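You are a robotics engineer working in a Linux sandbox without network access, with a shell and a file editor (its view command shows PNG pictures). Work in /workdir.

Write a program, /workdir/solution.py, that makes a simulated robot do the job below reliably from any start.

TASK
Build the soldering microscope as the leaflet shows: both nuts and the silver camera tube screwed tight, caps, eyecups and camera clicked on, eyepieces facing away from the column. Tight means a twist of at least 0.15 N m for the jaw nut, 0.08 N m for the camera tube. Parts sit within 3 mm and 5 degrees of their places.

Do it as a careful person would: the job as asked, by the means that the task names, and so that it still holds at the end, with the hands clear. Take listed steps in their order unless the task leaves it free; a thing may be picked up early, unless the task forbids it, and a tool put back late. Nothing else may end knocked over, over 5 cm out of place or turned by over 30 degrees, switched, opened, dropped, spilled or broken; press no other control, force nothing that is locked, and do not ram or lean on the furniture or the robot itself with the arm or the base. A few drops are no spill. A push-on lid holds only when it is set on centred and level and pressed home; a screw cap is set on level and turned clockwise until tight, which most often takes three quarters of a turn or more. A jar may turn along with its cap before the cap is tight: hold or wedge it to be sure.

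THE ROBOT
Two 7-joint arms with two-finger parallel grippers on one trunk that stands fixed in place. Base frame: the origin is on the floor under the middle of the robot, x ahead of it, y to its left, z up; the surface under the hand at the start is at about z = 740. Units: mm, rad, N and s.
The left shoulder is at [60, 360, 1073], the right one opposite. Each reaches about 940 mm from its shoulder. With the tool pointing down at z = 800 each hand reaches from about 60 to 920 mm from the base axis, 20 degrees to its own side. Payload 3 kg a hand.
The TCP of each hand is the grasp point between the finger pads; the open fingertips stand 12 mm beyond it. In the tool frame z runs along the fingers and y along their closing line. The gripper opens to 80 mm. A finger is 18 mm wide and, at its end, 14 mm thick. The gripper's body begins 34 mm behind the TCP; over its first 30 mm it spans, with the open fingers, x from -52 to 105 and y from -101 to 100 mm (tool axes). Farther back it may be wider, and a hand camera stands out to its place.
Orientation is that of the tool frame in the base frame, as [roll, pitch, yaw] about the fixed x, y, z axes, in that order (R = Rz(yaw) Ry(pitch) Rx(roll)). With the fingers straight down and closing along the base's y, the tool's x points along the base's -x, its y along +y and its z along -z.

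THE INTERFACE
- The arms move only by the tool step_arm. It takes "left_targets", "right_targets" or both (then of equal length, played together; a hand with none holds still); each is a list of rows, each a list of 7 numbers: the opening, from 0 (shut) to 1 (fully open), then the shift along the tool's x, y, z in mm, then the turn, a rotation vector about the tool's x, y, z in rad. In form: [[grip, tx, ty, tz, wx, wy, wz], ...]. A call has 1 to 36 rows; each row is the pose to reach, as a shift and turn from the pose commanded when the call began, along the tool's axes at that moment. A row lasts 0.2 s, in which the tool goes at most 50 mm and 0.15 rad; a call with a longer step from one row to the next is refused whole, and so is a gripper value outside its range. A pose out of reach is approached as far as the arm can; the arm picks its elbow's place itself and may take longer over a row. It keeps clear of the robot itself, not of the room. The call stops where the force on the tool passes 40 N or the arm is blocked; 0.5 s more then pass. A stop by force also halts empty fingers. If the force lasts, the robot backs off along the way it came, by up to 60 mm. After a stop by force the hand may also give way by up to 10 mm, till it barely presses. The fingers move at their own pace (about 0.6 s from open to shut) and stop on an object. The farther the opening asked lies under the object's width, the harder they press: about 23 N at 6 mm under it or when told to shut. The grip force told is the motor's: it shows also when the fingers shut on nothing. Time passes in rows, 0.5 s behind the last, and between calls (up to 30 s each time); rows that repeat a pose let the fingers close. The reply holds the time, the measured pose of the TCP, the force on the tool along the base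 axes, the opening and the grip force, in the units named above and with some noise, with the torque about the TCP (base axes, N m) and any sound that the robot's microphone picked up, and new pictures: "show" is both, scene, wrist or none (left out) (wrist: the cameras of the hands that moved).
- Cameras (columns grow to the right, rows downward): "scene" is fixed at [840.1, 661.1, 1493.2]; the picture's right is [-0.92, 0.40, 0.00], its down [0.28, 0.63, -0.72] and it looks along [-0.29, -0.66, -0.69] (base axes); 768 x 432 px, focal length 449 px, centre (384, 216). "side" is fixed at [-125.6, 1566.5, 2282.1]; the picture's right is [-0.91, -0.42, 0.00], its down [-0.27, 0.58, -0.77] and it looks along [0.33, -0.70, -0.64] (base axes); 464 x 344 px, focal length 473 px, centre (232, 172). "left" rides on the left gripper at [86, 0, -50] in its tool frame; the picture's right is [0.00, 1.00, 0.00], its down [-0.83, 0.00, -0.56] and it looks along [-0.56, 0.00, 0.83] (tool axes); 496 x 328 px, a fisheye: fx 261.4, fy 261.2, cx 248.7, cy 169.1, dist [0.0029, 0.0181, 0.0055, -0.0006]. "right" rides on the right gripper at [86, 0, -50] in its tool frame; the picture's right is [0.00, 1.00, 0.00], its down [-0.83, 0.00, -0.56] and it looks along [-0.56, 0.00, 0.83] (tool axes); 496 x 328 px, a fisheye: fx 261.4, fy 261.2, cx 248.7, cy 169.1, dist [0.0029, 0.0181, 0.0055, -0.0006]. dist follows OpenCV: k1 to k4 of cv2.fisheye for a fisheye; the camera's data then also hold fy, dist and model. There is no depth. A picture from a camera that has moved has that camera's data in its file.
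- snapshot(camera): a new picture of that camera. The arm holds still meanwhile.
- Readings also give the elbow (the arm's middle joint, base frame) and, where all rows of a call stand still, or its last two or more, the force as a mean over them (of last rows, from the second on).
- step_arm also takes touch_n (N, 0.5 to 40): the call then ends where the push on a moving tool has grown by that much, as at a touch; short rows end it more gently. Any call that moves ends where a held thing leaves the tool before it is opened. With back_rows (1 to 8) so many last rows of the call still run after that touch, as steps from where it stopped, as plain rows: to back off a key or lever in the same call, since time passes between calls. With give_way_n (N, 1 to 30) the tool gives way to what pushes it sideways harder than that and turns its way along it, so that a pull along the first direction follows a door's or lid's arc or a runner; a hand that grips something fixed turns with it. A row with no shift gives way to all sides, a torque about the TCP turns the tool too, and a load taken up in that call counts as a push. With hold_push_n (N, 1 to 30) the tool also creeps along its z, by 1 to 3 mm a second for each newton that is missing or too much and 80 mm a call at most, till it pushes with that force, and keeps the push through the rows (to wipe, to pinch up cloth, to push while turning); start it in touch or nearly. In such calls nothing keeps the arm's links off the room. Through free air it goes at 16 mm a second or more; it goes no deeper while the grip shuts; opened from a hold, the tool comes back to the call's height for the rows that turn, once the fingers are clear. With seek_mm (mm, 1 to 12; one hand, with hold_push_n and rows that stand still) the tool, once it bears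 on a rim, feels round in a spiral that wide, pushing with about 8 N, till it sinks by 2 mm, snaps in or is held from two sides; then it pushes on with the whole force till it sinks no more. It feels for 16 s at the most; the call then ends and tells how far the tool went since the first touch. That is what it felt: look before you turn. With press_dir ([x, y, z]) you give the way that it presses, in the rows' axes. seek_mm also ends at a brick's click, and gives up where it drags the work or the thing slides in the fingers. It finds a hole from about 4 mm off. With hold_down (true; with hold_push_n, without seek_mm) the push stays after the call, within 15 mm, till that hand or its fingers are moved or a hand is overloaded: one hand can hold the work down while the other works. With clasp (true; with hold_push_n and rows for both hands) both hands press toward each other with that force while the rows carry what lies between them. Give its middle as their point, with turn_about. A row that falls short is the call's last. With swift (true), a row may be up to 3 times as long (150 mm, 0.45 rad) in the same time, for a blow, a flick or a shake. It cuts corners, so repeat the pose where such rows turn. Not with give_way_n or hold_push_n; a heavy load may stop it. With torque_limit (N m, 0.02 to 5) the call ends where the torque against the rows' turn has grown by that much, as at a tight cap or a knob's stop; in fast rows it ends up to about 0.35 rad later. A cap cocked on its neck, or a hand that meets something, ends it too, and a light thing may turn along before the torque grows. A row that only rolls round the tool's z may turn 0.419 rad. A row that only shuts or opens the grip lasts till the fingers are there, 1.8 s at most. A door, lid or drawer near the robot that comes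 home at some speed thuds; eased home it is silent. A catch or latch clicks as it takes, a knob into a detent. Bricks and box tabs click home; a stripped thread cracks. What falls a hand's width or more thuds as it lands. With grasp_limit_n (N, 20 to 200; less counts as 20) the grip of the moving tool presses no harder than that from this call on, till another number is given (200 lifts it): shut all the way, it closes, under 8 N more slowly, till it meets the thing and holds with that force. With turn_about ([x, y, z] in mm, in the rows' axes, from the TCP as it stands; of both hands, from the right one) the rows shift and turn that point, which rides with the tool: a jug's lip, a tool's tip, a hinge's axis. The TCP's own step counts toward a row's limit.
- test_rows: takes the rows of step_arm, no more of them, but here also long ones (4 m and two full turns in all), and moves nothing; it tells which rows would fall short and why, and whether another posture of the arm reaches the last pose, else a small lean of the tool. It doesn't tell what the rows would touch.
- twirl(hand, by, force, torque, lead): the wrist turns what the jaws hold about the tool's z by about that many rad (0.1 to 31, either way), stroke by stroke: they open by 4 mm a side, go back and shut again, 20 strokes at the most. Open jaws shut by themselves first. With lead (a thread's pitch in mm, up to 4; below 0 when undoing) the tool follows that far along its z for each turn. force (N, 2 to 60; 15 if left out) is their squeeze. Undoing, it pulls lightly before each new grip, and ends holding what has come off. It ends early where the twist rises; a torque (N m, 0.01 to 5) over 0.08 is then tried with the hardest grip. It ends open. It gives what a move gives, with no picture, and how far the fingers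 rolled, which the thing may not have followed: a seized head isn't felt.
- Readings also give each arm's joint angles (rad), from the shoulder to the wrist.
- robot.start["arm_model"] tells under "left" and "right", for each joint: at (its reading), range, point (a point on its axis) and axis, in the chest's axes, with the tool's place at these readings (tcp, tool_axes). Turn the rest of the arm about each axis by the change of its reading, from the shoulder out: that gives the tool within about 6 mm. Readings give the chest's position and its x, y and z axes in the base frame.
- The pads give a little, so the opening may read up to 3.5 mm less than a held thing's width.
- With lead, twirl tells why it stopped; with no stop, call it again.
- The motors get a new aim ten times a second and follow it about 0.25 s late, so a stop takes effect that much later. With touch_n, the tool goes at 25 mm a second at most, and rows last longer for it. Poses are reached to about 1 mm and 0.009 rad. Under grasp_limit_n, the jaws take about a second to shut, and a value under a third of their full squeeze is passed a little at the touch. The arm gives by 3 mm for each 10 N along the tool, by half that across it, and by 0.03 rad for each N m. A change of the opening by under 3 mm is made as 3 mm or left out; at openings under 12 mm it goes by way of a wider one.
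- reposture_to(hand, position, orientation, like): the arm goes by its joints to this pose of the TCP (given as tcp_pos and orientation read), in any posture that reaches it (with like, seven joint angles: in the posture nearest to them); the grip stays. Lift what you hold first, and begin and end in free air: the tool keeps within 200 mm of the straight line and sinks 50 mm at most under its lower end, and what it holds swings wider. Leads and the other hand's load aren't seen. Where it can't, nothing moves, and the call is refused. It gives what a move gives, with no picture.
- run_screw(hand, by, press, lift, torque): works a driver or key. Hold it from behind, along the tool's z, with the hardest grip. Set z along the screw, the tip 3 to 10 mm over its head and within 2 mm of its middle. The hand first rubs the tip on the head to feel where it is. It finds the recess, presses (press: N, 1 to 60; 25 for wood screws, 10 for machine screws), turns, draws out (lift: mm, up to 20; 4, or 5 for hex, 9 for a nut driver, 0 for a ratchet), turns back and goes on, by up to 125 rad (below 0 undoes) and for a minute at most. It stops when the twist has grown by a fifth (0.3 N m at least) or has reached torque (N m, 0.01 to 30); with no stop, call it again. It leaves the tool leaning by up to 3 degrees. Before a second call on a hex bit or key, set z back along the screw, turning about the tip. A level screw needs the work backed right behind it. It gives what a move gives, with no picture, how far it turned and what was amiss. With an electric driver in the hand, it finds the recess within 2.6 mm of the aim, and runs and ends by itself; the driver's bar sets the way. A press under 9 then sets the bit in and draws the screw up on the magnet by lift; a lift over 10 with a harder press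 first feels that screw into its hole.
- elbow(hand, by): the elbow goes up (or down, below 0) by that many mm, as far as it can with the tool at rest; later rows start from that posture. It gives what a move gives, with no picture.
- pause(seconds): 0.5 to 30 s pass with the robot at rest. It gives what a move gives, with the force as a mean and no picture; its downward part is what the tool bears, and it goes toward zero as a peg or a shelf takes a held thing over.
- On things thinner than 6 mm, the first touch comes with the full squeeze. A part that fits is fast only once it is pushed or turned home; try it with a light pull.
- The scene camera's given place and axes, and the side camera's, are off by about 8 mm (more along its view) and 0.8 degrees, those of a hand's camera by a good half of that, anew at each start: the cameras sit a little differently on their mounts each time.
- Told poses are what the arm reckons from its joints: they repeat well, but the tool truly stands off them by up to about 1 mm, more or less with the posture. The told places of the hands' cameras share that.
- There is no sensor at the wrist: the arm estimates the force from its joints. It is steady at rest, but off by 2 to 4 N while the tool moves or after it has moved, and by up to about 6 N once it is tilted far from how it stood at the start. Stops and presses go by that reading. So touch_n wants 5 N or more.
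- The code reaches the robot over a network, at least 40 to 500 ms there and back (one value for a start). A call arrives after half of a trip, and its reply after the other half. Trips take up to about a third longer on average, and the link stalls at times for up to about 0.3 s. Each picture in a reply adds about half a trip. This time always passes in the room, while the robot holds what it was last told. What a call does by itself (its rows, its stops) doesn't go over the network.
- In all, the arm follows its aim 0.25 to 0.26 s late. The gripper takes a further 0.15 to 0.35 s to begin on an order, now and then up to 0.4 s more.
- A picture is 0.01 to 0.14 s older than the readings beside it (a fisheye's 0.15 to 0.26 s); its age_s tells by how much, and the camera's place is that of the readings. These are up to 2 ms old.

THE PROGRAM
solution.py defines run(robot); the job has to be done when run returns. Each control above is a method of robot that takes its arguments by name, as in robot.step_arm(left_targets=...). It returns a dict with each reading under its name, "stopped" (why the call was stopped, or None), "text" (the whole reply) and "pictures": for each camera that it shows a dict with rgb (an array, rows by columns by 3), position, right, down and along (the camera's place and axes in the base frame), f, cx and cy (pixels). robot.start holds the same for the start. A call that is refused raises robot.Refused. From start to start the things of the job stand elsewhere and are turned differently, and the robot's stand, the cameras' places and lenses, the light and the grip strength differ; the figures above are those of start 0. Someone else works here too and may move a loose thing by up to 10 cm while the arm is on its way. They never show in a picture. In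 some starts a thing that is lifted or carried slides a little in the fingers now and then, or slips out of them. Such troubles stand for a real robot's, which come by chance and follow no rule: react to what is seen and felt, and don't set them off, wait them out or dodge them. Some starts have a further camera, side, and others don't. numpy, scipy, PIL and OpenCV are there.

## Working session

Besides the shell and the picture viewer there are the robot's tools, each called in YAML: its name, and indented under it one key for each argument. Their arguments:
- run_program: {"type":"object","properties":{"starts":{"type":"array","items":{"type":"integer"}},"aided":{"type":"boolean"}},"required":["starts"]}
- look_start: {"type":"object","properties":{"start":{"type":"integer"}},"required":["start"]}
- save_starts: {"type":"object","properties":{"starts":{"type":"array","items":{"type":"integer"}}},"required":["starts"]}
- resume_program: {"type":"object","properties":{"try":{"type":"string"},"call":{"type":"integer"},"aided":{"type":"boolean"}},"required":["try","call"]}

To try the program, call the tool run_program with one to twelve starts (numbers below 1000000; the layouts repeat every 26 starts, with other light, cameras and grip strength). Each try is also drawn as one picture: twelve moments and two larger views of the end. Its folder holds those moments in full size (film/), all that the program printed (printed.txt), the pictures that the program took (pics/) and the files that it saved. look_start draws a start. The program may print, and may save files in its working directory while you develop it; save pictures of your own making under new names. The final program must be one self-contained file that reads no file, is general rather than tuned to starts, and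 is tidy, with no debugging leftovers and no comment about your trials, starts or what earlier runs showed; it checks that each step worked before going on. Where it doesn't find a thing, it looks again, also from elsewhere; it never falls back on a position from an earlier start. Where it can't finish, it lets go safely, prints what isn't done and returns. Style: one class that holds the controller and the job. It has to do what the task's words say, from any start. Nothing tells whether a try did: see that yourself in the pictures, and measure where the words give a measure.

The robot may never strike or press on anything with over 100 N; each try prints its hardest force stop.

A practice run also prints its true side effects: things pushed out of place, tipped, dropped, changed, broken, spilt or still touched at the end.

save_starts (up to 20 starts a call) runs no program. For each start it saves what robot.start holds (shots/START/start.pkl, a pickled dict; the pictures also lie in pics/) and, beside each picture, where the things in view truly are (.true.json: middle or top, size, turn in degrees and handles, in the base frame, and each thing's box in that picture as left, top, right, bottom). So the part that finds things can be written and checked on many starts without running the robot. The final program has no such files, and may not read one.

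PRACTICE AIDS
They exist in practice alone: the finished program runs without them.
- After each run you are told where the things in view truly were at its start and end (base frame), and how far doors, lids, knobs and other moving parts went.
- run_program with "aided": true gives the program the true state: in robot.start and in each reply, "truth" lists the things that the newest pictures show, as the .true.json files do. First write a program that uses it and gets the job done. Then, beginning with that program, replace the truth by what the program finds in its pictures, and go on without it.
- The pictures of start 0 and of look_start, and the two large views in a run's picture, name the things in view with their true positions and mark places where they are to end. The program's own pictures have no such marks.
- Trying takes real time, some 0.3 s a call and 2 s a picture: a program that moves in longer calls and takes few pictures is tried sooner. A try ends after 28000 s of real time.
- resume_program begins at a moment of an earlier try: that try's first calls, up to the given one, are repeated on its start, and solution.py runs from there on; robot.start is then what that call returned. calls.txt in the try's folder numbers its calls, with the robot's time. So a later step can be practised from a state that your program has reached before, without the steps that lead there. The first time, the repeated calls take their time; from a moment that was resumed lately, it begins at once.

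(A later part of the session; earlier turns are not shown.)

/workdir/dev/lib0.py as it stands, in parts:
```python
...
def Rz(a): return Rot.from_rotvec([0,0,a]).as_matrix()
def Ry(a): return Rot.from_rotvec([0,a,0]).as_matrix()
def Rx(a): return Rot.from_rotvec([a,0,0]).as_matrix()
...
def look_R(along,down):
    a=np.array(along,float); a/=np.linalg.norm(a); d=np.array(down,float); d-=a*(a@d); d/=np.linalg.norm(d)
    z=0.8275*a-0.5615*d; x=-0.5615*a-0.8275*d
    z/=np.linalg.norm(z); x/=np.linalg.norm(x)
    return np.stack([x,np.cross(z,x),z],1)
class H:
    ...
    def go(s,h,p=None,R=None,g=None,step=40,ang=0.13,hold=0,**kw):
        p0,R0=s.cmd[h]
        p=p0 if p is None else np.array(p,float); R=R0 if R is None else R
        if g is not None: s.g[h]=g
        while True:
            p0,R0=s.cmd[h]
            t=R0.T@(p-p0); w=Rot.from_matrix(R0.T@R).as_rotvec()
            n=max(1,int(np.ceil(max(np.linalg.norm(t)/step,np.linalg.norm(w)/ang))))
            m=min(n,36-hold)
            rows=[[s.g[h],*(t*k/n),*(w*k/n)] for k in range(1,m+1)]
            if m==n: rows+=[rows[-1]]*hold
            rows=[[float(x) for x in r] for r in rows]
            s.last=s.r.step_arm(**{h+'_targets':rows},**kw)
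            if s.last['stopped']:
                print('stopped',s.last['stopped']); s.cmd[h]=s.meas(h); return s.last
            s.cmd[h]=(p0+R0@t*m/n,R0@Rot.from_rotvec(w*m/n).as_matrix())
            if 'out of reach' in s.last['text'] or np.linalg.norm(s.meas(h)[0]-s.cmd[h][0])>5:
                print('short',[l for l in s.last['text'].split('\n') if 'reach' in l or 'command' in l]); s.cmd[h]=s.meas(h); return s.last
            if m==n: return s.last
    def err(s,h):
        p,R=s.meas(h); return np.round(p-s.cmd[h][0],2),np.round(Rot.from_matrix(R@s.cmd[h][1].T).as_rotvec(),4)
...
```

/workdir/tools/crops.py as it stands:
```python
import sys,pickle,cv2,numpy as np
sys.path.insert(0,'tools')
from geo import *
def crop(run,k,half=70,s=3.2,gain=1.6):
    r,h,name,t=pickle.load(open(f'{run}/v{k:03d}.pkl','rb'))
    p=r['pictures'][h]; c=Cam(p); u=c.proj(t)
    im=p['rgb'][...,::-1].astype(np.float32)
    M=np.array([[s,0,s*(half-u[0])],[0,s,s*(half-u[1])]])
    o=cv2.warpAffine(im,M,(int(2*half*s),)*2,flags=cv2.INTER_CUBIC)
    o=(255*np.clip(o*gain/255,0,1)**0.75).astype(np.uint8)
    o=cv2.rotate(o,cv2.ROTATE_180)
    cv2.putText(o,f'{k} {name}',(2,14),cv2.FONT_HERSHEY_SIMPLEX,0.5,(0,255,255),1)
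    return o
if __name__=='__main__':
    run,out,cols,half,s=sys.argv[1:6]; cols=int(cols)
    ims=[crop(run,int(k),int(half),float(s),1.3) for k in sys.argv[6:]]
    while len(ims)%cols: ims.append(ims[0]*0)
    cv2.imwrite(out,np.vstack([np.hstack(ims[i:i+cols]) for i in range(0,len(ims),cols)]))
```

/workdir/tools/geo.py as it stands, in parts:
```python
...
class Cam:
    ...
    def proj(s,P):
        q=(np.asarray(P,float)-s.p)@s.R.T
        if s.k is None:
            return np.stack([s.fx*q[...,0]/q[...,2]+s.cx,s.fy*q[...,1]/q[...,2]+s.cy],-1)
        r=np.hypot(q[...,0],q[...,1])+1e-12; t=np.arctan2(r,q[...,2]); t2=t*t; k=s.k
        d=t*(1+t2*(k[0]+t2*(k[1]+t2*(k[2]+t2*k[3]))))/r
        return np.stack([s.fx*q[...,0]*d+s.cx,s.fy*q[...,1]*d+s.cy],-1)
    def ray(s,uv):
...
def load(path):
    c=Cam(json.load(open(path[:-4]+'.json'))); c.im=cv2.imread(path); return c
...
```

View /workdir/view/a.png

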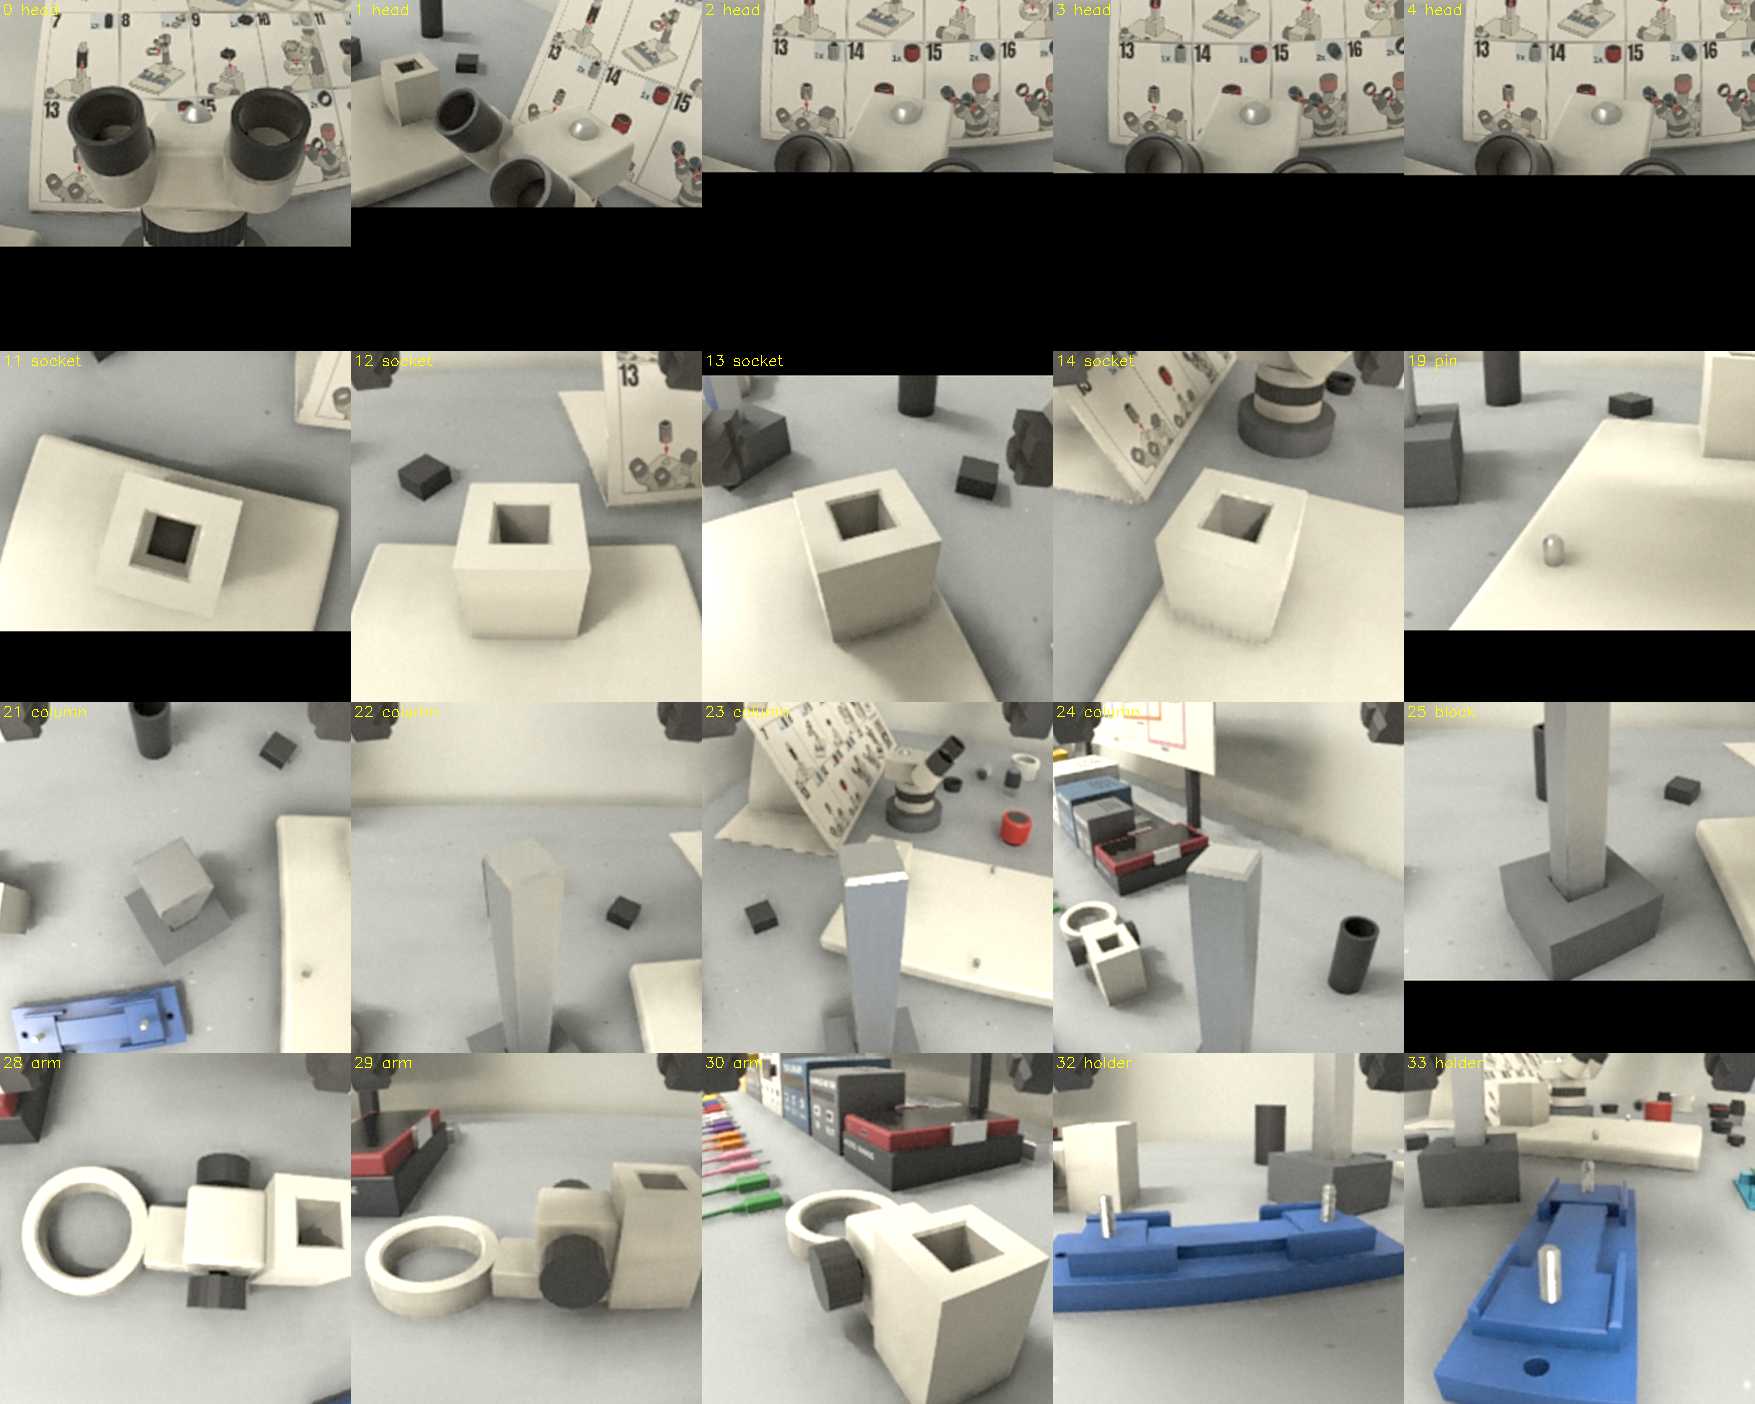

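View /workdir/view/b.png

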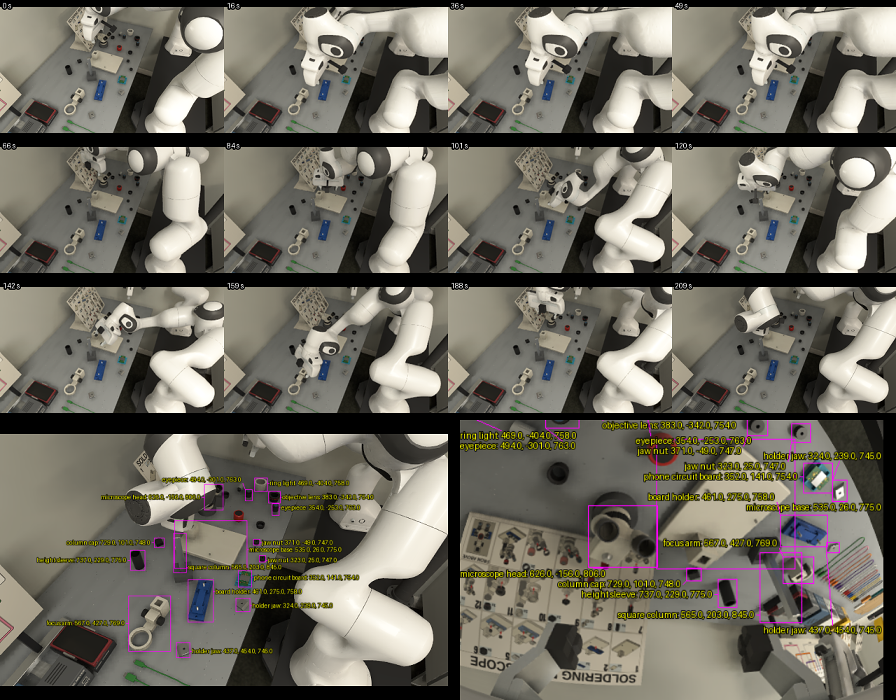

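```bash
cd /workdir
cat > dev/c0_head.py <<'E'
"""Builds the soldering microscope with two arms, guided by the hand cameras."""

from types import SimpleNamespace

import cv2
import numpy as np
from scipy import ndimage
from scipy.spatial.transform import Rotation

PI = np.pi
DEG = PI / 180
TABLE_Z = 740.0
HANDS = ("left", "right")


# ---------------------------------------------------------------- poses

def pose(x=0.0, y=0.0, z=0.0, yaw=0.0, pitch=0.0, roll=0.0):
    """A 4 x 4 pose with R = Rz(yaw) Ry(pitch) Rx(roll)."""
    cy, sy, cp, sp = np.cos(yaw), np.sin(yaw), np.cos(pitch), np.sin(pitch)
    cr, sr = np.cos(roll), np.sin(roll)
    return np.array([[cy * cp, cy * sp * sr - sy * cr, cy * sp * cr + sy * sr, x],
                     [sy * cp, sy * sp * sr + cy * cr, sy * sp * cr - cy * sr, y],
                     [-sp, cp * sr, cp * cr, z],
                     [0.0, 0.0, 0.0, 1.0]])


def inverse(T):
    out = np.eye(4)
    out[:3, :3] = T[:3, :3].T
    out[:3, 3] = -T[:3, :3].T @ T[:3, 3]
    return out


def apply(T, points):
    return np.asarray(points, float) @ T[:3, :3].T + T[:3, 3]


def from_twist(twist):
    """The pose for a shift and a rotation vector."""
    T = np.eye(4)
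    T[:3, :3] = Rotation.from_rotvec(twist[3:]).as_matrix()
    T[:3, 3] = twist[:3]
    return T


def to_twist(T):
    return np.r_[T[:3, 3], Rotation.from_matrix(T[:3, :3]).as_rotvec()]


def shifted(T, shift):
    """The pose moved along the base axes."""
    out = T.copy()
    out[:3, 3] += shift
    return out


def unit(v):
    v = np.asarray(v, float)
    return v / (np.linalg.norm(v, axis=-1, keepdims=True) + 1e-12)


def dot(a, b):
    return (a * b).sum(-1)


def wrap(angle, period=2 * PI):
    return (angle + period / 2) % period - period / 2


def heading(T):
    return np.arctan2(T[1, 0], T[0, 0])


def angle_between(a, b):
    return np.arccos(np.clip(dot(unit(a), unit(b)), -1, 1))


TOOL_DOWN = pose(pitch=PI)

E
cat > dev/c1_kin.py <<'E'

# ---------------------------------------------------------------- arm kinematics

def read_arm(model, chest):
    """The joint axes and the tool of one arm in the base frame."""
    tool = np.eye(4)
    u, _, vt = np.linalg.svd(np.array(model["tool_axes"], float).T)
    tool[:3, :3] = u @ vt
    tool[:3, 3] = np.add(model["tcp"], chest)
    return SimpleNamespace(at=np.array(model["at"]), limits=np.array(model["range"]),
                           point=np.add(model["point"], chest), axis=unit(model["axis"]),
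                           tool=tool)


def turn_matrices(axis, angles):
    K = np.cross(np.eye(3), axis)
    angles = np.asarray(angles)[..., None, None]
    return np.eye(3) + np.sin(angles) * K + (1 - np.cos(angles)) * (K @ K)


def rotate(R, v):
    return (R @ np.asarray(v)[..., None])[..., 0]


def turn_between(axis, a, b):
    """The angle about the axis that takes a to b."""
    return np.arctan2(np.cross(a, b) @ axis, dot(a, b) - (a @ axis) * (b @ axis))


def two_turns(first, second, a, b, sign):
    """Angles with turn(first) turn(second) a = b, or nan where there are none."""
    k = first @ second
    alpha = (k * (a @ second) - b @ first) / (k * k - 1)
    beta = (k * (b @ first) - a @ second) / (k * k - 1)
    square = (dot(a, a) - alpha ** 2 - beta ** 2 - 2 * alpha * beta * k) / (1 - k * k)
    gamma = sign * np.sqrt(np.where(square >= 0, square, np.nan))
    mid = alpha[:, None] * first + beta[:, None] * second + gamma[:, None] * np.cross(first, second)
    return turn_between(first, mid, b), turn_between(second, a, mid)


def arm_postures(arm, T, step=0.03):
    """All joint angles that reach the tool pose, sampled along the last joint."""
    axis, shoulder, wrist = arm.axis, arm.point[0], arm.point[4]
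    G = T @ inverse(arm.tool)
    a7 = np.arange(*arm.limits[6], step) - arm.at[6]
    back7 = turn_matrices(axis[6], -a7)
    R6 = G[:3, :3] @ back7
    wrist_now = apply(G, rotate(back7, wrist - arm.point[6]) + arm.point[6])
    u, v = wrist - arm.point[3], shoulder - arm.point[3]
    u, v = u - axis[3] * (u @ axis[3]), v - axis[3] * (v @ axis[3])
    cosine = (u @ u + v @ v - dot(wrist_now - shoulder, wrist_now - shoulder)) / (
        2 * np.linalg.norm(u) * np.linalg.norm(v))
    near = np.flatnonzero(abs(cosine) < 1)
    pick = np.tile(near, 4)
    signs = np.repeat([[1, 1], [1, -1], [-1, 1], [-1, -1]], len(near), axis=0)
    folded = turn_between(axis[3], u, v)
    a4 = folded - np.sign(folded) * np.arccos(cosine[pick])
    R4 = turn_matrices(axis[3], a4)
    before = rotate(R6[pick].transpose(0, 2, 1), shoulder - wrist_now[pick])
    after = rotate(R4.transpose(0, 2, 1), shoulder - arm.point[3]) + arm.point[3] - wrist
    a5, a6 = two_turns(axis[4], axis[5], before, after, signs[:, 0])
    R3 = R6[pick] @ (R4 @ turn_matrices(axis[4], a5) @ turn_matrices(axis[5], a6)).transpose(0, 2, 1)
    a1, a2 = two_turns(axis[0], axis[1], np.tile(axis[2], (len(pick), 1)), R3 @ axis[2], signs[:, 1])
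    rest = (turn_matrices(axis[0], a1) @ turn_matrices(axis[1], a2)).transpose(0, 2, 1) @ R3
    a3 = turn_between(axis[2], axis[1], rest @ axis[1])
    q = np.stack([a1, a2, a3, a4, a5, a6, a7[pick]], 1) + arm.at
    q = arm.limits.mean(1) + wrap(q - arm.limits.mean(1))
    return q[((q > arm.limits[:, 0]) & (q < arm.limits[:, 1])).all(1)]


def arm_links(arm, q):
    """Points and axes of the joints, and the tool poses, for rows of joint angles."""
    q = np.atleast_2d(q)
    R, t = np.tile(np.eye(3), (len(q), 1, 1)), np.zeros((len(q), 3))
    points, axes = [], []
    for j in range(7):
        points.append(R @ arm.point[j] + t)
        axes.append(R @ arm.axis[j])
        R = R @ turn_matrices(arm.axis[j], q[:, j] - arm.at[j])
        t = points[-1] - R @ arm.point[j]
    tools = np.tile(np.eye(4), (len(q), 1, 1))
    tools[:, :3, :3] = R @ arm.tool[:3, :3]
    tools[:, :3, 3] = R @ arm.tool[:3, 3] + t
    return np.stack(points, 1), np.stack(axes, 1), tools

E
cat dev/c0_head.py dev/c1_kin.py > /tmp/t.py; cat >> /tmp/t.py <<'E'
import pickle,time
np.set_printoptions(precision=2,suppress=True,linewidth=160)
d=pickle.load(open('shots/0/start.pkl','rb'))
for k in (1,9,21,29,44):
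    r,h,n,t=pickle.load(open(f'runs/004_start0/v{k:03d}.pkl','rb'))
    arm=read_arm(d['arm_model'][h],d['chest position'])
    q=np.array(r[h+'_joint angles']); P,A,T=arm_links(arm,q)
    t0=time.time(); Q=arm_postures(arm,T[0]); dt=time.time()-t0
    print(T[0,:3,3]-r[h+'_tcp_pos'],P[0,3]-r[h+'_elbow'],len(Q),dt,abs(Q-q).max(1).min(), abs(arm_links(arm,Q)[2]-T).max())
E
python3 /tmp/t.py
cat > dev/e4.py <<'E'
def run(robot):
    m=H(robot); np.set_printoptions(precision=2,suppress=True,linewidth=160)
    arms={h:read_arm(robot.start['arm_model'][h],robot.start['chest position']) for h in HANDS}
    def best(h,T):
        a=arms[h]; Q=arm_postures(a,T); P,A,_=arm_links(a,Q)
        mar=np.minimum(Q-a.limits[:,0],a.limits[:,1]-Q)
        c=abs(A[:,3,2])**2*3+(np.maximum(0.5-mar,0)**2).sum(1)*10+0.05*(Q[:,[2,4]]**2).sum(1)+(P[:,3,2]<P[:,4,2]-100)*3
        return Q[c.argmin()]
    def rep(h,T):
        q=best(h,T); t0=time.time(); c0=m.last['clock']
        try:
            m.last=robot.reposture_to(hand=h,position=T[:3,3].tolist(),orientation=Rotation.from_matrix(T[:3,:3]).as_euler('xyz').tolist(),like=q.tolist())
        except robot.Refused as e:
            print('refused',e); return
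        m.cmd[h]=(T[:3,3],T[:3,:3])
        print('REP',h,T[:3,3],q,'->',np.array(m.last[h+'_joint angles'])-q,m.err(h),round(m.last['clock']-c0,1),round(time.time()-t0,2),m.last['stopped'])
    def show(h,tag): print('  ',tag,np.array(m.last[h+'_joint angles']),m.last[h+'_elbow'],m.err(h),m.last['clock'])
    m.go('left',[400,380,1080])
    first=True
    for h,(x,y,yaw,tilt) in [('right',v) for v in [(400,-300,0,0),(350,-200,1.0,0),(600,0,-1.2,0),(450,0,0,0.7),(700,-50,1.5,0),(330,-380,1.5,0),(500,-100,2.5,0)]]:
        T=pose(x,y,1100,yaw,-tilt)@TOOL_DOWN
        rep(h,T)
        if first: print(m.last['text'][-600:]); print(robot.test_rows(right_targets=[[1,0,0,100,0,0,0],[1,-600,0,100,0,0,0]])); first=False
        m.go(h,hold=2); show(h,'stay')
        m.go(h,[x,y,1040]); show(h,'down')
        m.go(h,[x,y,1000]); show(h,'down')
        m.go(h,[x+0.5,y,1000]); show(h,'nudge')
        m.go(h,[x+0.5,y+0.5,1000]); show(h,'nudge')
        m.go(h,[x,y,1100]); show(h,'up')
    k=[0]
    def save(r,h,name,t):
        pickle.dump((dict(r),h,name,np.array(t,float)),open(f'v{k[0]:03d}.pkl','wb')); k[0]+=1
    R=look_R([0,1,0.0],[0,0,1]); T=np.eye(4); T[:3,:3]=R; T[:3,3]=np.array([560,-130,1120])-R@[86,0,-50]
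    rep('right',T)
    for yaw,g in ((0,1),(90,1),(-90,1),(45,0.4),(-90,0)):
        rep('left',pose(560,130,1080,yaw*DEG)@TOOL_DOWN)
        r=m.go('left',g=g,hold=5,show='wrist'); save(r,'left','fingers',[560,130,1080])
        r=robot.snapshot(camera='right'); r={**m.last,**r}; save(r,'right','hand',[560,130,1130])
    print(robot.snapshot(camera='right').keys())
E
cat dev/c0_head.py dev/c1_kin.py dev/lib0.py dev/e4.py > solution.py
```

```text
[ 0.03 -0.38  0.3 ] [ 0.44 -0.26  0.59] 282 0.002389192581176758 0.009259999999981616 0.05682526371970198
[0.04 0.01 0.29] [-0.46 -0.21 -0.22] 100 0.0017511844635009766 0.014283894775714456 0.05594327201140459
[-0.09 -0.08  0.18] [-0.19  0.04  0.02] 58 0.0011610984802246094 0.011801584339298898 0.04409594136791384
[ 0.22 -0.55 -0.1 ] [ 0.08 -0.57 -0.07] 99 0.0015900135040283203 0.00878317172030485 0.07876187632041365
[-0.26  0.58  0.05] [-0.06  0.24  0.3 ] 10 0.0007984638214111328 0.042722582789282815 0.09125342537254255
```

run_program:
  starts: [3]

```text
start 3: the program ran to its end; ended at 94 s after 68 calls; force stops 0; side effects: none; picture: runs/006_start3/film.png
truly, at the start (base frame, mm): microscope base middle [641.0, -67.0, 775.0], turned -87.0 degrees; board holder middle [518.0, 223.0, 758.0], turned 173.0 degrees; phone circuit board middle [510.0, 99.0, 754.0], turned -99.0 degrees; holder jaw middle [549.0, 347.0, 745.0], turned 169.0 degrees; holder jaw middle [491.0, 389.0, 745.0], turned -162.0 degrees; square column middle [765.0, 84.0, 845.0], turned -109.0 degrees; height sleeve middle [601.0, 86.0, 775.0], turned 135.0 degrees; focus arm middle [710.0, 274.0, 769.0], turned 90.0 degrees; ring light middle [762.0, -419.0, 758.0], turned 115.0 degrees; objective lens middle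 [596.0, -394.0, 754.0], turned 175.0 degrees; microscope head middle [698.0, -227.0, 806.0], turned -90.0 degrees; eyepiece middle [517.0, -210.0, 763.0], turned 98.0 degrees; eyepiece middle [678.0, -315.0, 763.0], turned 25.0 degrees; jaw nut middle [466.0, -42.0, 747.0], turned -81.0 degrees; jaw nut middle [417.0, -9.0, 747.0], turned 15.0 degrees; column cap middle [433.0, 61.0, 748.0], turned -100.0 degrees
truly, at the end (base frame, mm): microscope base middle [641.0, -67.0, 775.0], turned -87.0 degrees; board holder middle [518.0, 223.0, 758.0], turned 173.0 degrees; phone circuit board middle [510.0, 99.0, 754.0], turned -99.0 degrees; holder jaw middle [549.0, 347.0, 745.0], turned 169.0 degrees; holder jaw middle [491.0, 389.0, 745.0], turned -162.0 degrees; square column middle [765.0, 84.0, 845.0], turned -109.0 degrees; height sleeve middle [601.0, 86.0, 775.0], turned 135.0 degrees; focus arm middle [710.0, 274.0, 769.0], turned 90.0 degrees; ring light middle [762.0, -419.0, 758.0], turned 115.0 degrees; objective lens middle [596.0, -394.0, 754.0], turned 175.0 degrees; microscope head middle [698.0, -227.0, 806.0], turned -90.0 degrees; eyepiece middle [517.0, -210.0, 763.0], turned 98.0 degrees; eyepiece middle [678.0, -315.0, 763.0], turned 25.0 degrees; jaw nut middle [466.0, -42.0, 747.0], turned -81.0 degrees; jaw nut middle [417.0, -9.0, 747.0], turned 15.0 degrees; column cap middle [433.0, 61.0, 748.0], turned -100.0 degrees
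1.56] [-126.0, -352.0, 1342.1] (array([ 0.1, -0.1, -0.6]), array([0., 0., 0.])) 50.9
   nudge [-0.05 -0.86 -0.03  2.99 -0.02  1.01 -1.56] [-126.0, -352.0, 1342.1] (array([ 0.1, -0.6, -0.5]), array([0., 0., 0.])) 51.7
   up [-0.06 -0.95 -0.02  2.78 -0.01  1.32 -1.56] [-149.9, -349.9, 1322.9] (array([-0.2, -0.2,  0.6]), array([ 0., -0.,  0.])) 52.9
REP right [ 500. -100. 1100.] [ 0.52 -0.13  0.02  2.14  0.    1.13 -1.97] -> [-0.03 -0.    0.03  0.    0.01 -0.   -0.  ] (array([ 0.2, -0.7,  0.4]), array([ 0., -0., -0.])) 2.9 0.79 None
   stay [ 0.48 -0.13  0.05  2.15  0.01  1.13 -1.97] [93.9, -338.0, 1397.2] (array([ 0.2, -0.7,  0.4]), array([ 0., -0., -0.])) 57.7
   down [ 0.48 -0.07  0.05  2.24  0.01  0.97 -1.97] [109.8, -328.9, 1394.1] (array([-0.1,  0.1,  0.1]), array([ 0., -0., -0.])) 58.7
   down [ 0.48 -0.02  0.06  2.29  0.    0.87 -1.97] [125.0, -321.0, 1390.8] (array([-0.1,  0.7,  0. ]), array([ 0., -0., -0.])) 59.6
   nudge [ 0.48 -0.02  0.06  2.29  0.    0.87 -1.97] [125.0, -321.0, 1390.8] (array([-0.7,  0.6,  0. ]), array([ 0., -0., -0.])) 60.4
   nudge [ 0.48 -0.02  0.06  2.29  0.    0.87 -1.97] [125.9, -320.9, 1390.0] (array([ 0.1,  0.4, -0.1]), array([ 0., -0., -0.])) 61.2
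   up [ 0.47 -0.13  0.06  2.15  0.01  1.13 -1.97] [94.1, -338.2, 1396.9] (array([ 0.5, -0.2,  0.6]), array([ 0., -0., -0.])) 62.4
REP right [ 560.    -40.34 1163.09] [ 0.66 -0.06 -0.28  2.1   1.11  1.01 -1.79] -> [-0.22  0.    0.21 -0.    0.01  0.01 -0.01] (array([0.2 , 0.24, 0.01]), array([ 0., -0.,  0.])) 2.2 0.6 None
REP left [ 560.  130. 1080.] [-0.27  0.    0.7   2.04 -0.    1.1   0.43] -> [ 0.06  0.   -0.06 -0.   -0.   -0.    0.  ] (array([ 0.5, -0.3, -0.2]), array([0., 0., 0.])) 2.3 0.74 None
REP left [ 560.  130. 1080.] [-1.21 -0.35  1.53  2.03  0.39  1.16  1.72] -> [-0.01 -0.01  0.01 -0.01  0.01  0.01 -0.  ] (array([ 0.7, -0.5,  0. ]), array([0., 0., 0.])) 2.7 0.65 None
REP left [ 560.  130. 1080.] [-1.03  0.01  1.47  2.04 -0.02  1.1  -1.13] -> [ 0.08 -0.   -0.08  0.    0.01  0.   -0.01] (array([-0.1,  0.1, -0.2]), array([-0.,  0., -0.])) 4.7 1.26 None
REP left [ 560.  130. 1080.] [ 1.72  0.01 -1.29  2.04  0.01  1.1   1.21] -> [-2.15 -0.01  2.15  0.   -0.01 -0.    0.01] (array([-0.3,  0.3,  0. ]), array([-0., -0.,  0.])) 5.1 1.39 None
REP left [ 560.  130. 1080.] [-1.03  0.01  1.47  2.04 -0.02  1.1  -1.13] -> [ 0.66 -0.01 -0.67 -0.    0.01 -0.   -0.01] (array([ 0.1, -0.2, -0.2]), array([-0.,  0.,  0.])) 4.1 0.95 None
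dict_keys(['stopped', 'text', 'taken', 'pictures'])
```

```bash
cd /workdir; cut -c1-420 runs/006_start3/printed.txt | head -60 | sed 's/(array(\[[^]]*\]), array(\[[^]]*\]))//' ; python3 tools/crops.py runs/006_start3 view/a.png 3 160 1.8 1 3 5 7 0 8
```

```text
REP right [ 400. -300. 1100.] [ 0.15 -0.67  0.02  2.62  0.01  1.19  0.16] -> [-0.01  0.    0.01  0.    0.   -0.   -0.  ]  1.0 0.24 None
-0.6]
left_ft_torque: [0.24, -0.14, -0.09]
left_grip_width: 80.0
left_finger_force: 0.0
left_joint angles: [0.164, -0.682, -0.202, 2.667, -0.138, 1.15, 0.063]
left_elbow: [-71.8, 399.2, 1369.0]
right_tcp_pos: [400.0, -299.9, 1099.9]
right_orientation: [-3.14, 0.002, 3.141]
right_wrist_force: [1.1, -0.8, -1.5]
right_ft_torque: [0.13, -0.01, 0.13]
right_grip_width: 80.0
right_finger_force: 0.1
right_joint angles: [0.145, -0.665, 0.026, 2.616, 0.016, 1.19, 0.161]
right_elbow: [-69.1, -377.0, 1372.1]
chest position: [0.1, 0.0, 1073.1]
chest axes: [[1.0, 0.0, 0.0], [0.0, 1.0, 0.0], [0.0, 0.0, 1.0]]
{'stopped': None, 'text': 'right hand would fall short: row 2 (row 2: the arm is stretched; short by 147.0 mm and 0.0 rad; no clear posture reaches the last pose from here)', 'right hand would fall short': 'row 2 (row 2: the arm is stretched; short by 147.0 mm and 0.0 rad; no clear posture reaches the last pose from here)', 'pictures': {}}
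   stay [ 0.14 -0.67  0.03  2.62  0.02  1.19  0.16] [-69.0, -377.0, 1372.8]  4.5
   down [ 0.14 -0.61  0.03  2.73  0.02  1.02  0.16] [-51.0, -374.0, 1380.0]  5.4
   down [ 0.14 -0.54  0.03  2.8   0.02  0.89  0.16] [-31.8, -370.9, 1386.0]  6.2
   nudge [ 0.14 -0.54  0.03  2.8   0.02  0.89  0.16] [-31.8, -370.9, 1386.0]  7.0
   nudge [ 0.14 -0.54  0.03  2.8   0.02  0.89  0.16] [-31.8, -370.9, 1386.0]  7.8
   up [ 0.14 -0.67  0.03  2.62  0.02  1.19  0.15] [-70.0, -376.1, 1372.1]  9.0
REP right [ 350. -200. 1100.] [ 0.5  -0.72  0.    2.65  0.    1.21 -0.5 ] -> [-0.02 -0.    0.02  0.    0.01  0.   -0.01]  1.7 0.42 None
   stay [ 0.48 -0.72  0.02  2.65  0.01  1.21 -0.51] [-70.0, -426.1, 1365.2]  11.8
   down [ 0.48 -0.66  0.02  2.77  0.01  1.03 -0.51] [-55.1, -418.0, 1372.9]  12.8
   down [ 0.48 -0.59  0.03  2.83  0.02  0.9  -0.51] [-38.0, -409.1, 1381.0]  13.6
   nudge [ 0.48 -0.59  0.03  2.84  0.02  0.9  -0.51] [-38.0, -409.1, 1381.0]  14.5
   nudge [ 0.48 -0.59  0.03  2.84  0.02  0.9  -0.51] [-38.0, -409.1, 1381.0]  15.3
   up [ 0.48 -0.72  0.02  2.65  0.01  1.21 -0.51] [-70.9, -425.9, 1365.0]  16.4
REP right [ 600.    0. 1100.] [ 1.1   0.35 -0.61  1.6   0.2   1.26  1.66] -> [-0.04 -0.01  0.05 -0.   -0.02 -0.    0.01]  3.7 1.02 None
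   stay [ 1.06  0.34 -0.56  1.6   0.19  1.26  1.67] [182.1, -231.9, 1348.0]  21.3
   down [ 1.05  0.38 -0.53  1.7   0.21  1.12  1.66] [187.1, -222.9, 1340.8]  22.3
   down [ 1.04  0.41 -0.51  1.75  0.23  1.04  1.64] [193.0, -214.1, 1333.0]  23.1
   nudge [ 1.04  0.41 -0.51  1.75  0.23  1.04  1.64] [193.0, -214.1, 1333.0]  23.9
   nudge [ 1.04  0.42 -0.51  1.75  0.23  1.04  1.64] [194.0, -213.1, 1331.9]  24.7
   up [ 1.03  0.33 -0.52  1.6   0.17  1.26  1.68] [182.0, -235.0, 1349.1]  25.9
REP right [ 450.    0. 1100.] [ 0.76 -0.24  0.06  2.41 -0.87  0.65  1.45] -> [ 0.   -0.   -0.   -0.    0.    0.01 -0.  ]  2.2 0.58 None
   stay [ 0.77 -0.24  0.06  2.4  -0.86  0.66  1.45] [60.0, -352.9, 1399.9]  29.3
   down [ 0.72 -0.14  0.08  2.45 -1.02  0.56  1.63] [83.1, -330.9, 1398.1]  30.3
   down [ 0.7  -0.07  0.09  2.45 -1.16  0.52  1.77] [102.0, -314.0, 1394.1]  31.1
   nudge [ 0.7  -0.07  0.09  2.45 -1.16  0.52  1.77] [102.0, -314.0, 1394.1]  31.8
   nudge [ 0.7  -0.06  0.09  2.45 -1.16  0.52  1.77] [103.1, -314.0, 1392.9]  32.6
   up [ 0.73 -0.24  0.09  2.41 -0.86  0.64  1.45] [58.0, -351.1, 1399.0]  34.0
REP right [ 700.  -50. 1100.] [ 0.42  0.53  0.04  1.25 -0.02  1.37 -1.04] -> [-0.04  0.    0.06 -0.01 -0.03  0.01  0.01]  4.1 1.1 None
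   stay [ 0.38  0.53  0.1   1.24 -0.05  1.37 -1.02] [271.1, -267.1, 1304.0]  39.3
   down [ 0.41  0.55  0.06  1.38 -0.04  1.22 -1.03] [273.1, -263.0, 1300.8]  40.3
   down [ 0.4   0.57  0.06  1.43 -0.04  1.14 -1.03] [279.0, -260.8, 1293.9]  41.2
   nudge [ 0.4   0.57  0.06  1.43 -0.04  1.14 -1.03] [279.0, -260.8, 1293.9]  42.0
   nudge [ 0.4   0.57  0.06  1.43 -0.04  1.14 -1.03] [279.0, -260.8, 1293.9]  42.8
   up [ 0.4   0.53  0.07  1.24 -0.04  1.37 -1.03] [270.0, -265.0, 1304.0]  43.9
REP right [ 330. -380. 1100.] [-0.08 -0.95  0.    2.78  0.    1.32 -1.58] -> [ 0.02 -0.   -0.02  0.   -0.01 -0.    0.01]  3.3 0.89 None
   stay [-0.06 -0.95 -0.01  2.78 -0.01  1.32 -1.57] [-149.0, -348.0, 1323.0]  48.4
   down [-0.06 -0.92 -0.02  2.92 -0.01  1.15 -1.56] [-139.7, -349.9, 1331.1]  49.4
   down [-0.05 -0.87 -0.03  2.99 -0.02  1.01 -1.56] [-127.1, -351.8, 1341.0]  50.1
   nudge [-0.05 -0.86 -0.03  2.99 -0.02  1.01 -1.56] [-126.0, -352.0, 1342.1]  50.9
   nudge [-0.05 -0.86 -0.03  2.99 -0.02  1.01 -1.56] [-126.0, -352.0, 1342.1]  51.7
   up [-0.06 -0.95 -0.02  2.78 -0.01  1.32 -1.56] [-149.9, -349.9, 1322.9]  52.9
REP right [ 500. -100. 1100.] [ 0.52 -0.13  0.02  2.14  0.    1.13 -1.97] -> [-0.03 -0.    0.03  0.    0.01 -0.   -0.  ]  2.9 0.79 None
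```

View /workdir/view/a.png

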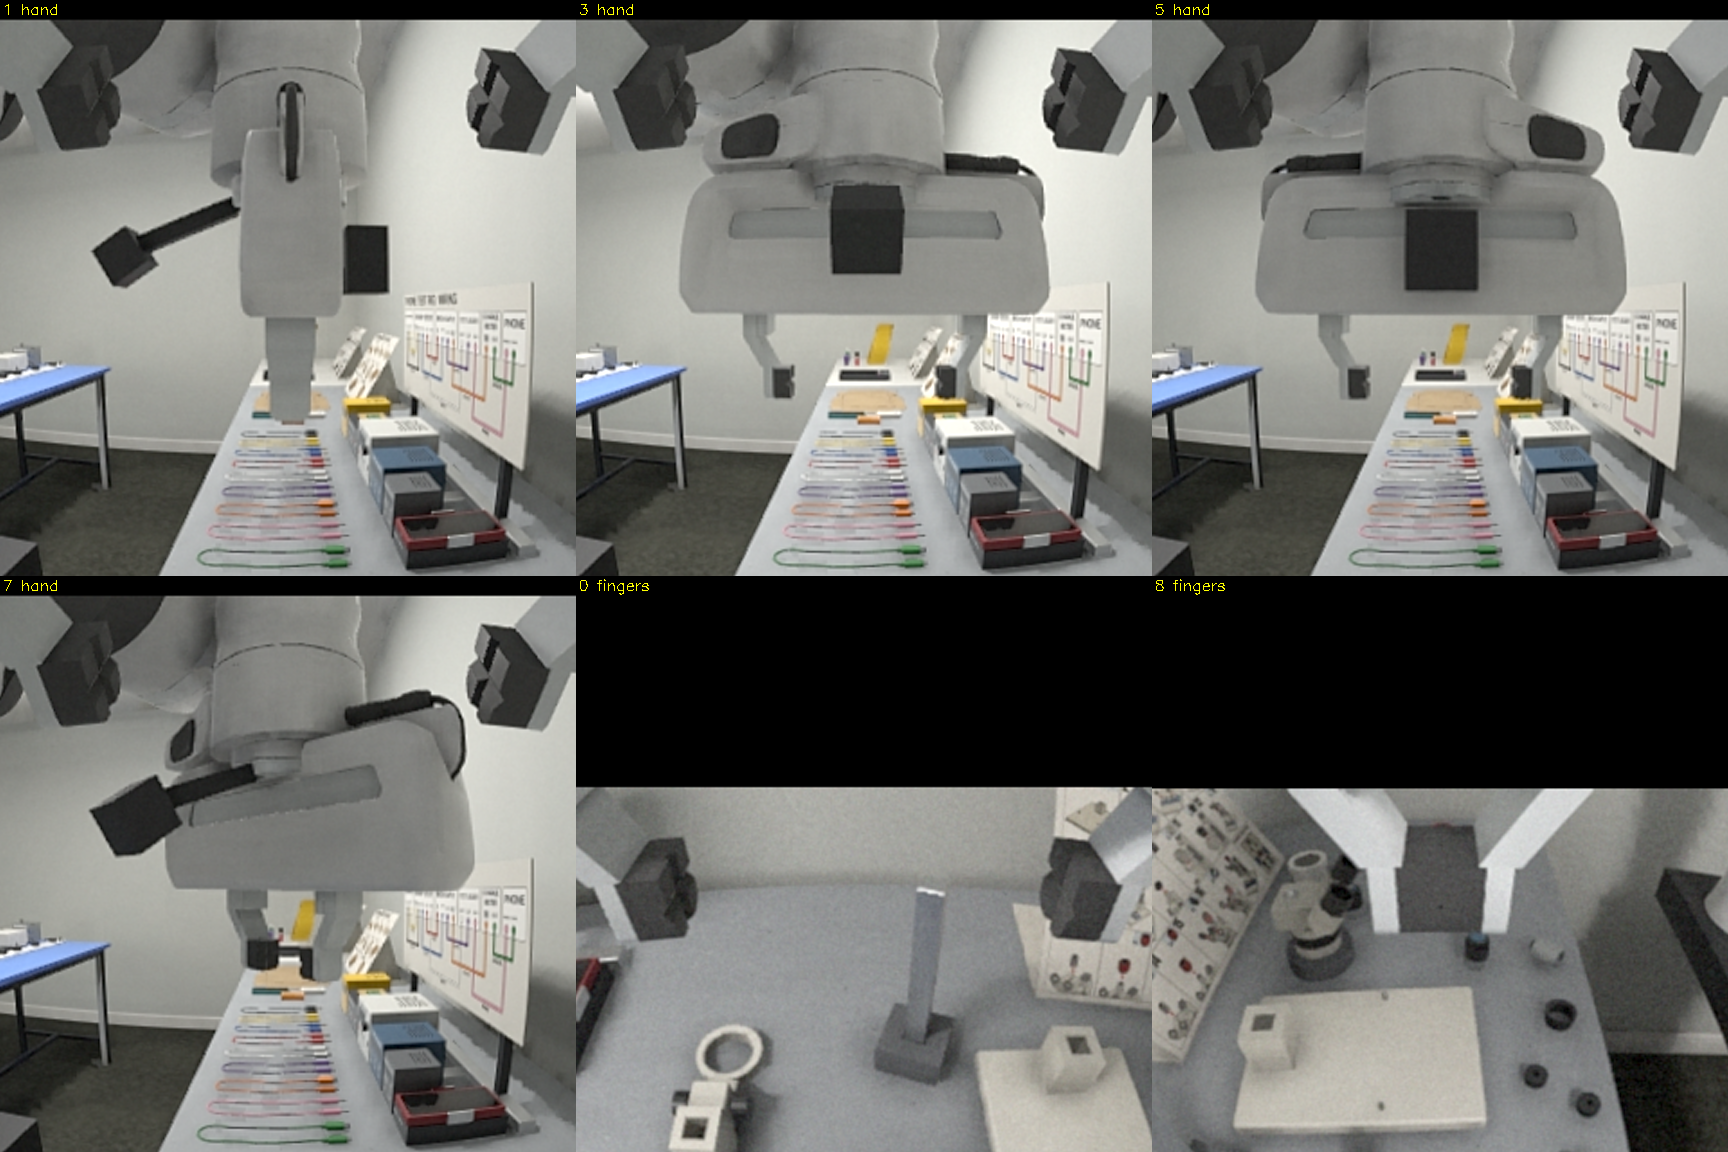

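```bash
cd /workdir
cat > /tmp/m.py <<'E'
import sys,pickle; sys.path.insert(0,'tools')
from geo import *
from scipy.spatial.transform import Rotation as Rot
np.set_printoptions(precision=1,suppress=True,linewidth=160)
def L(run,k):
    r,h,name,t=pickle.load(open(f'runs/{run}/v{k:03d}.pkl','rb')); c=Cam(r['pictures'][h]); c.t=t; c.r=r; return c
def uv(c,X,Y,half,s,cols,idx):
    n=int(2*half*s); x=X-(idx%cols)*n; y=Y-(idx//cols)*n
    x=n-1-x; y=n-1-y; return c.proj(c.t)+np.array([x,y])/s-half
def hand(k,idx,pts,axis,val):
    c=L('006_start3',k); R=Rot.from_euler('xyz',c.r['left_orientation']).as_matrix(); p=np.array(c.r['left_tcp_pos'])
    for X,Y in pts:
        o=R.T@(c.p-p); v=R.T@c.ray(uv(c,X,Y,160,1.8,3,idx)); print((X,Y),o+v*(val-o[axis])/v[axis])
    print()
hand(1,0,[(93,252),(124,288),(158,262),(130,226),(235,205)],1,-12)
hand(1,0,[(345,226),(388,293)],1,-20)
hand(1,0,[(242,315),(340,315),(240,270),(342,270),(250,130)],1,-95)
hand(1,0,[(212,100),(362,100),(213,180)],1,0)
hand(1,0,[(270,422),(310,422),(266,320)],1,-52)
hand(3,1,[(833,273),(902,273)],0,100)
hand(5,2,[(1406,290),(1477,290)],0,-52)
hand(3,1,[(680,290),(690,313),(1050,290),(692,180),(1044,190),(704,150),(945,155),(1020,158)],0,15)
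hand(3,1,[(742,315),(770,315),(742,337),(772,337),(764,365),(764,397),(793,397),(793,367)],0,9)
E
python3 /tmp/m.py
```

```text
(93, 252) [109.9 -12.  -69.8]
(124, 288) [ 90.4 -12.  -49.3]
(158, 262) [ 70.7 -12.  -63.4]
(130, 226) [ 87.7 -12.  -83.9]
(235, 205) [ 28.5 -12.  -94.1]

(345, 226) [-29.9 -20.  -81.2]
(388, 293) [-52.4 -20.  -46.2]

(242, 315) [ 16.4 -95.  -36.2]
(340, 315) [-18.5 -95.  -36.2]
(240, 270) [ 17.1 -95.  -52.3]
(342, 270) [-19.2 -95.  -52.3]
(250, 130) [  14.2  -95.  -105. ]

(212, 100) [  45.3    0.  -162.9]
(362, 100) [ -44.6    0.  -163. ]
(213, 180) [  42.8    0.  -111.8]

(270, 422) [  8.  -52.   13.4]
(310, 422) [-10.2 -52.   13.4]
(266, 320) [  9.7 -52.  -33.2]

(833, 273) [100.   10.3 -50.9]
(902, 273) [100.  -13.6 -50.9]

(1406, 290) [-52.  -14.5 -46.6]
(1477, 290) [-52.   17.2 -46.7]

(680, 290) [ 15.  101.4 -48.1]
(690, 313) [ 15.   95.2 -35.4]
(1050, 290) [  15.  -103.3  -48.5]
(692, 180) [  15.    96.6 -110.3]
(1044, 190) [  15.  -101.7 -105. ]
(704, 150) [  15.    90.6 -127.9]
(945, 155) [  15.   -44.7 -122.5]
(1020, 158) [  15.   -88.2 -123.1]

(742, 315) [  9.   66.7 -34.4]
(770, 315) [  9.   50.8 -34.5]
(742, 337) [  9.   66.7 -22.3]
(772, 337) [  9.   49.7 -22.5]
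(764, 365) [ 9.  54.4 -7. ]
(764, 397) [ 9.  54.7 10.9]
(793, 397) [ 9.  38.4 10.5]
(793, 367) [ 9.  38.2 -6.2]
```

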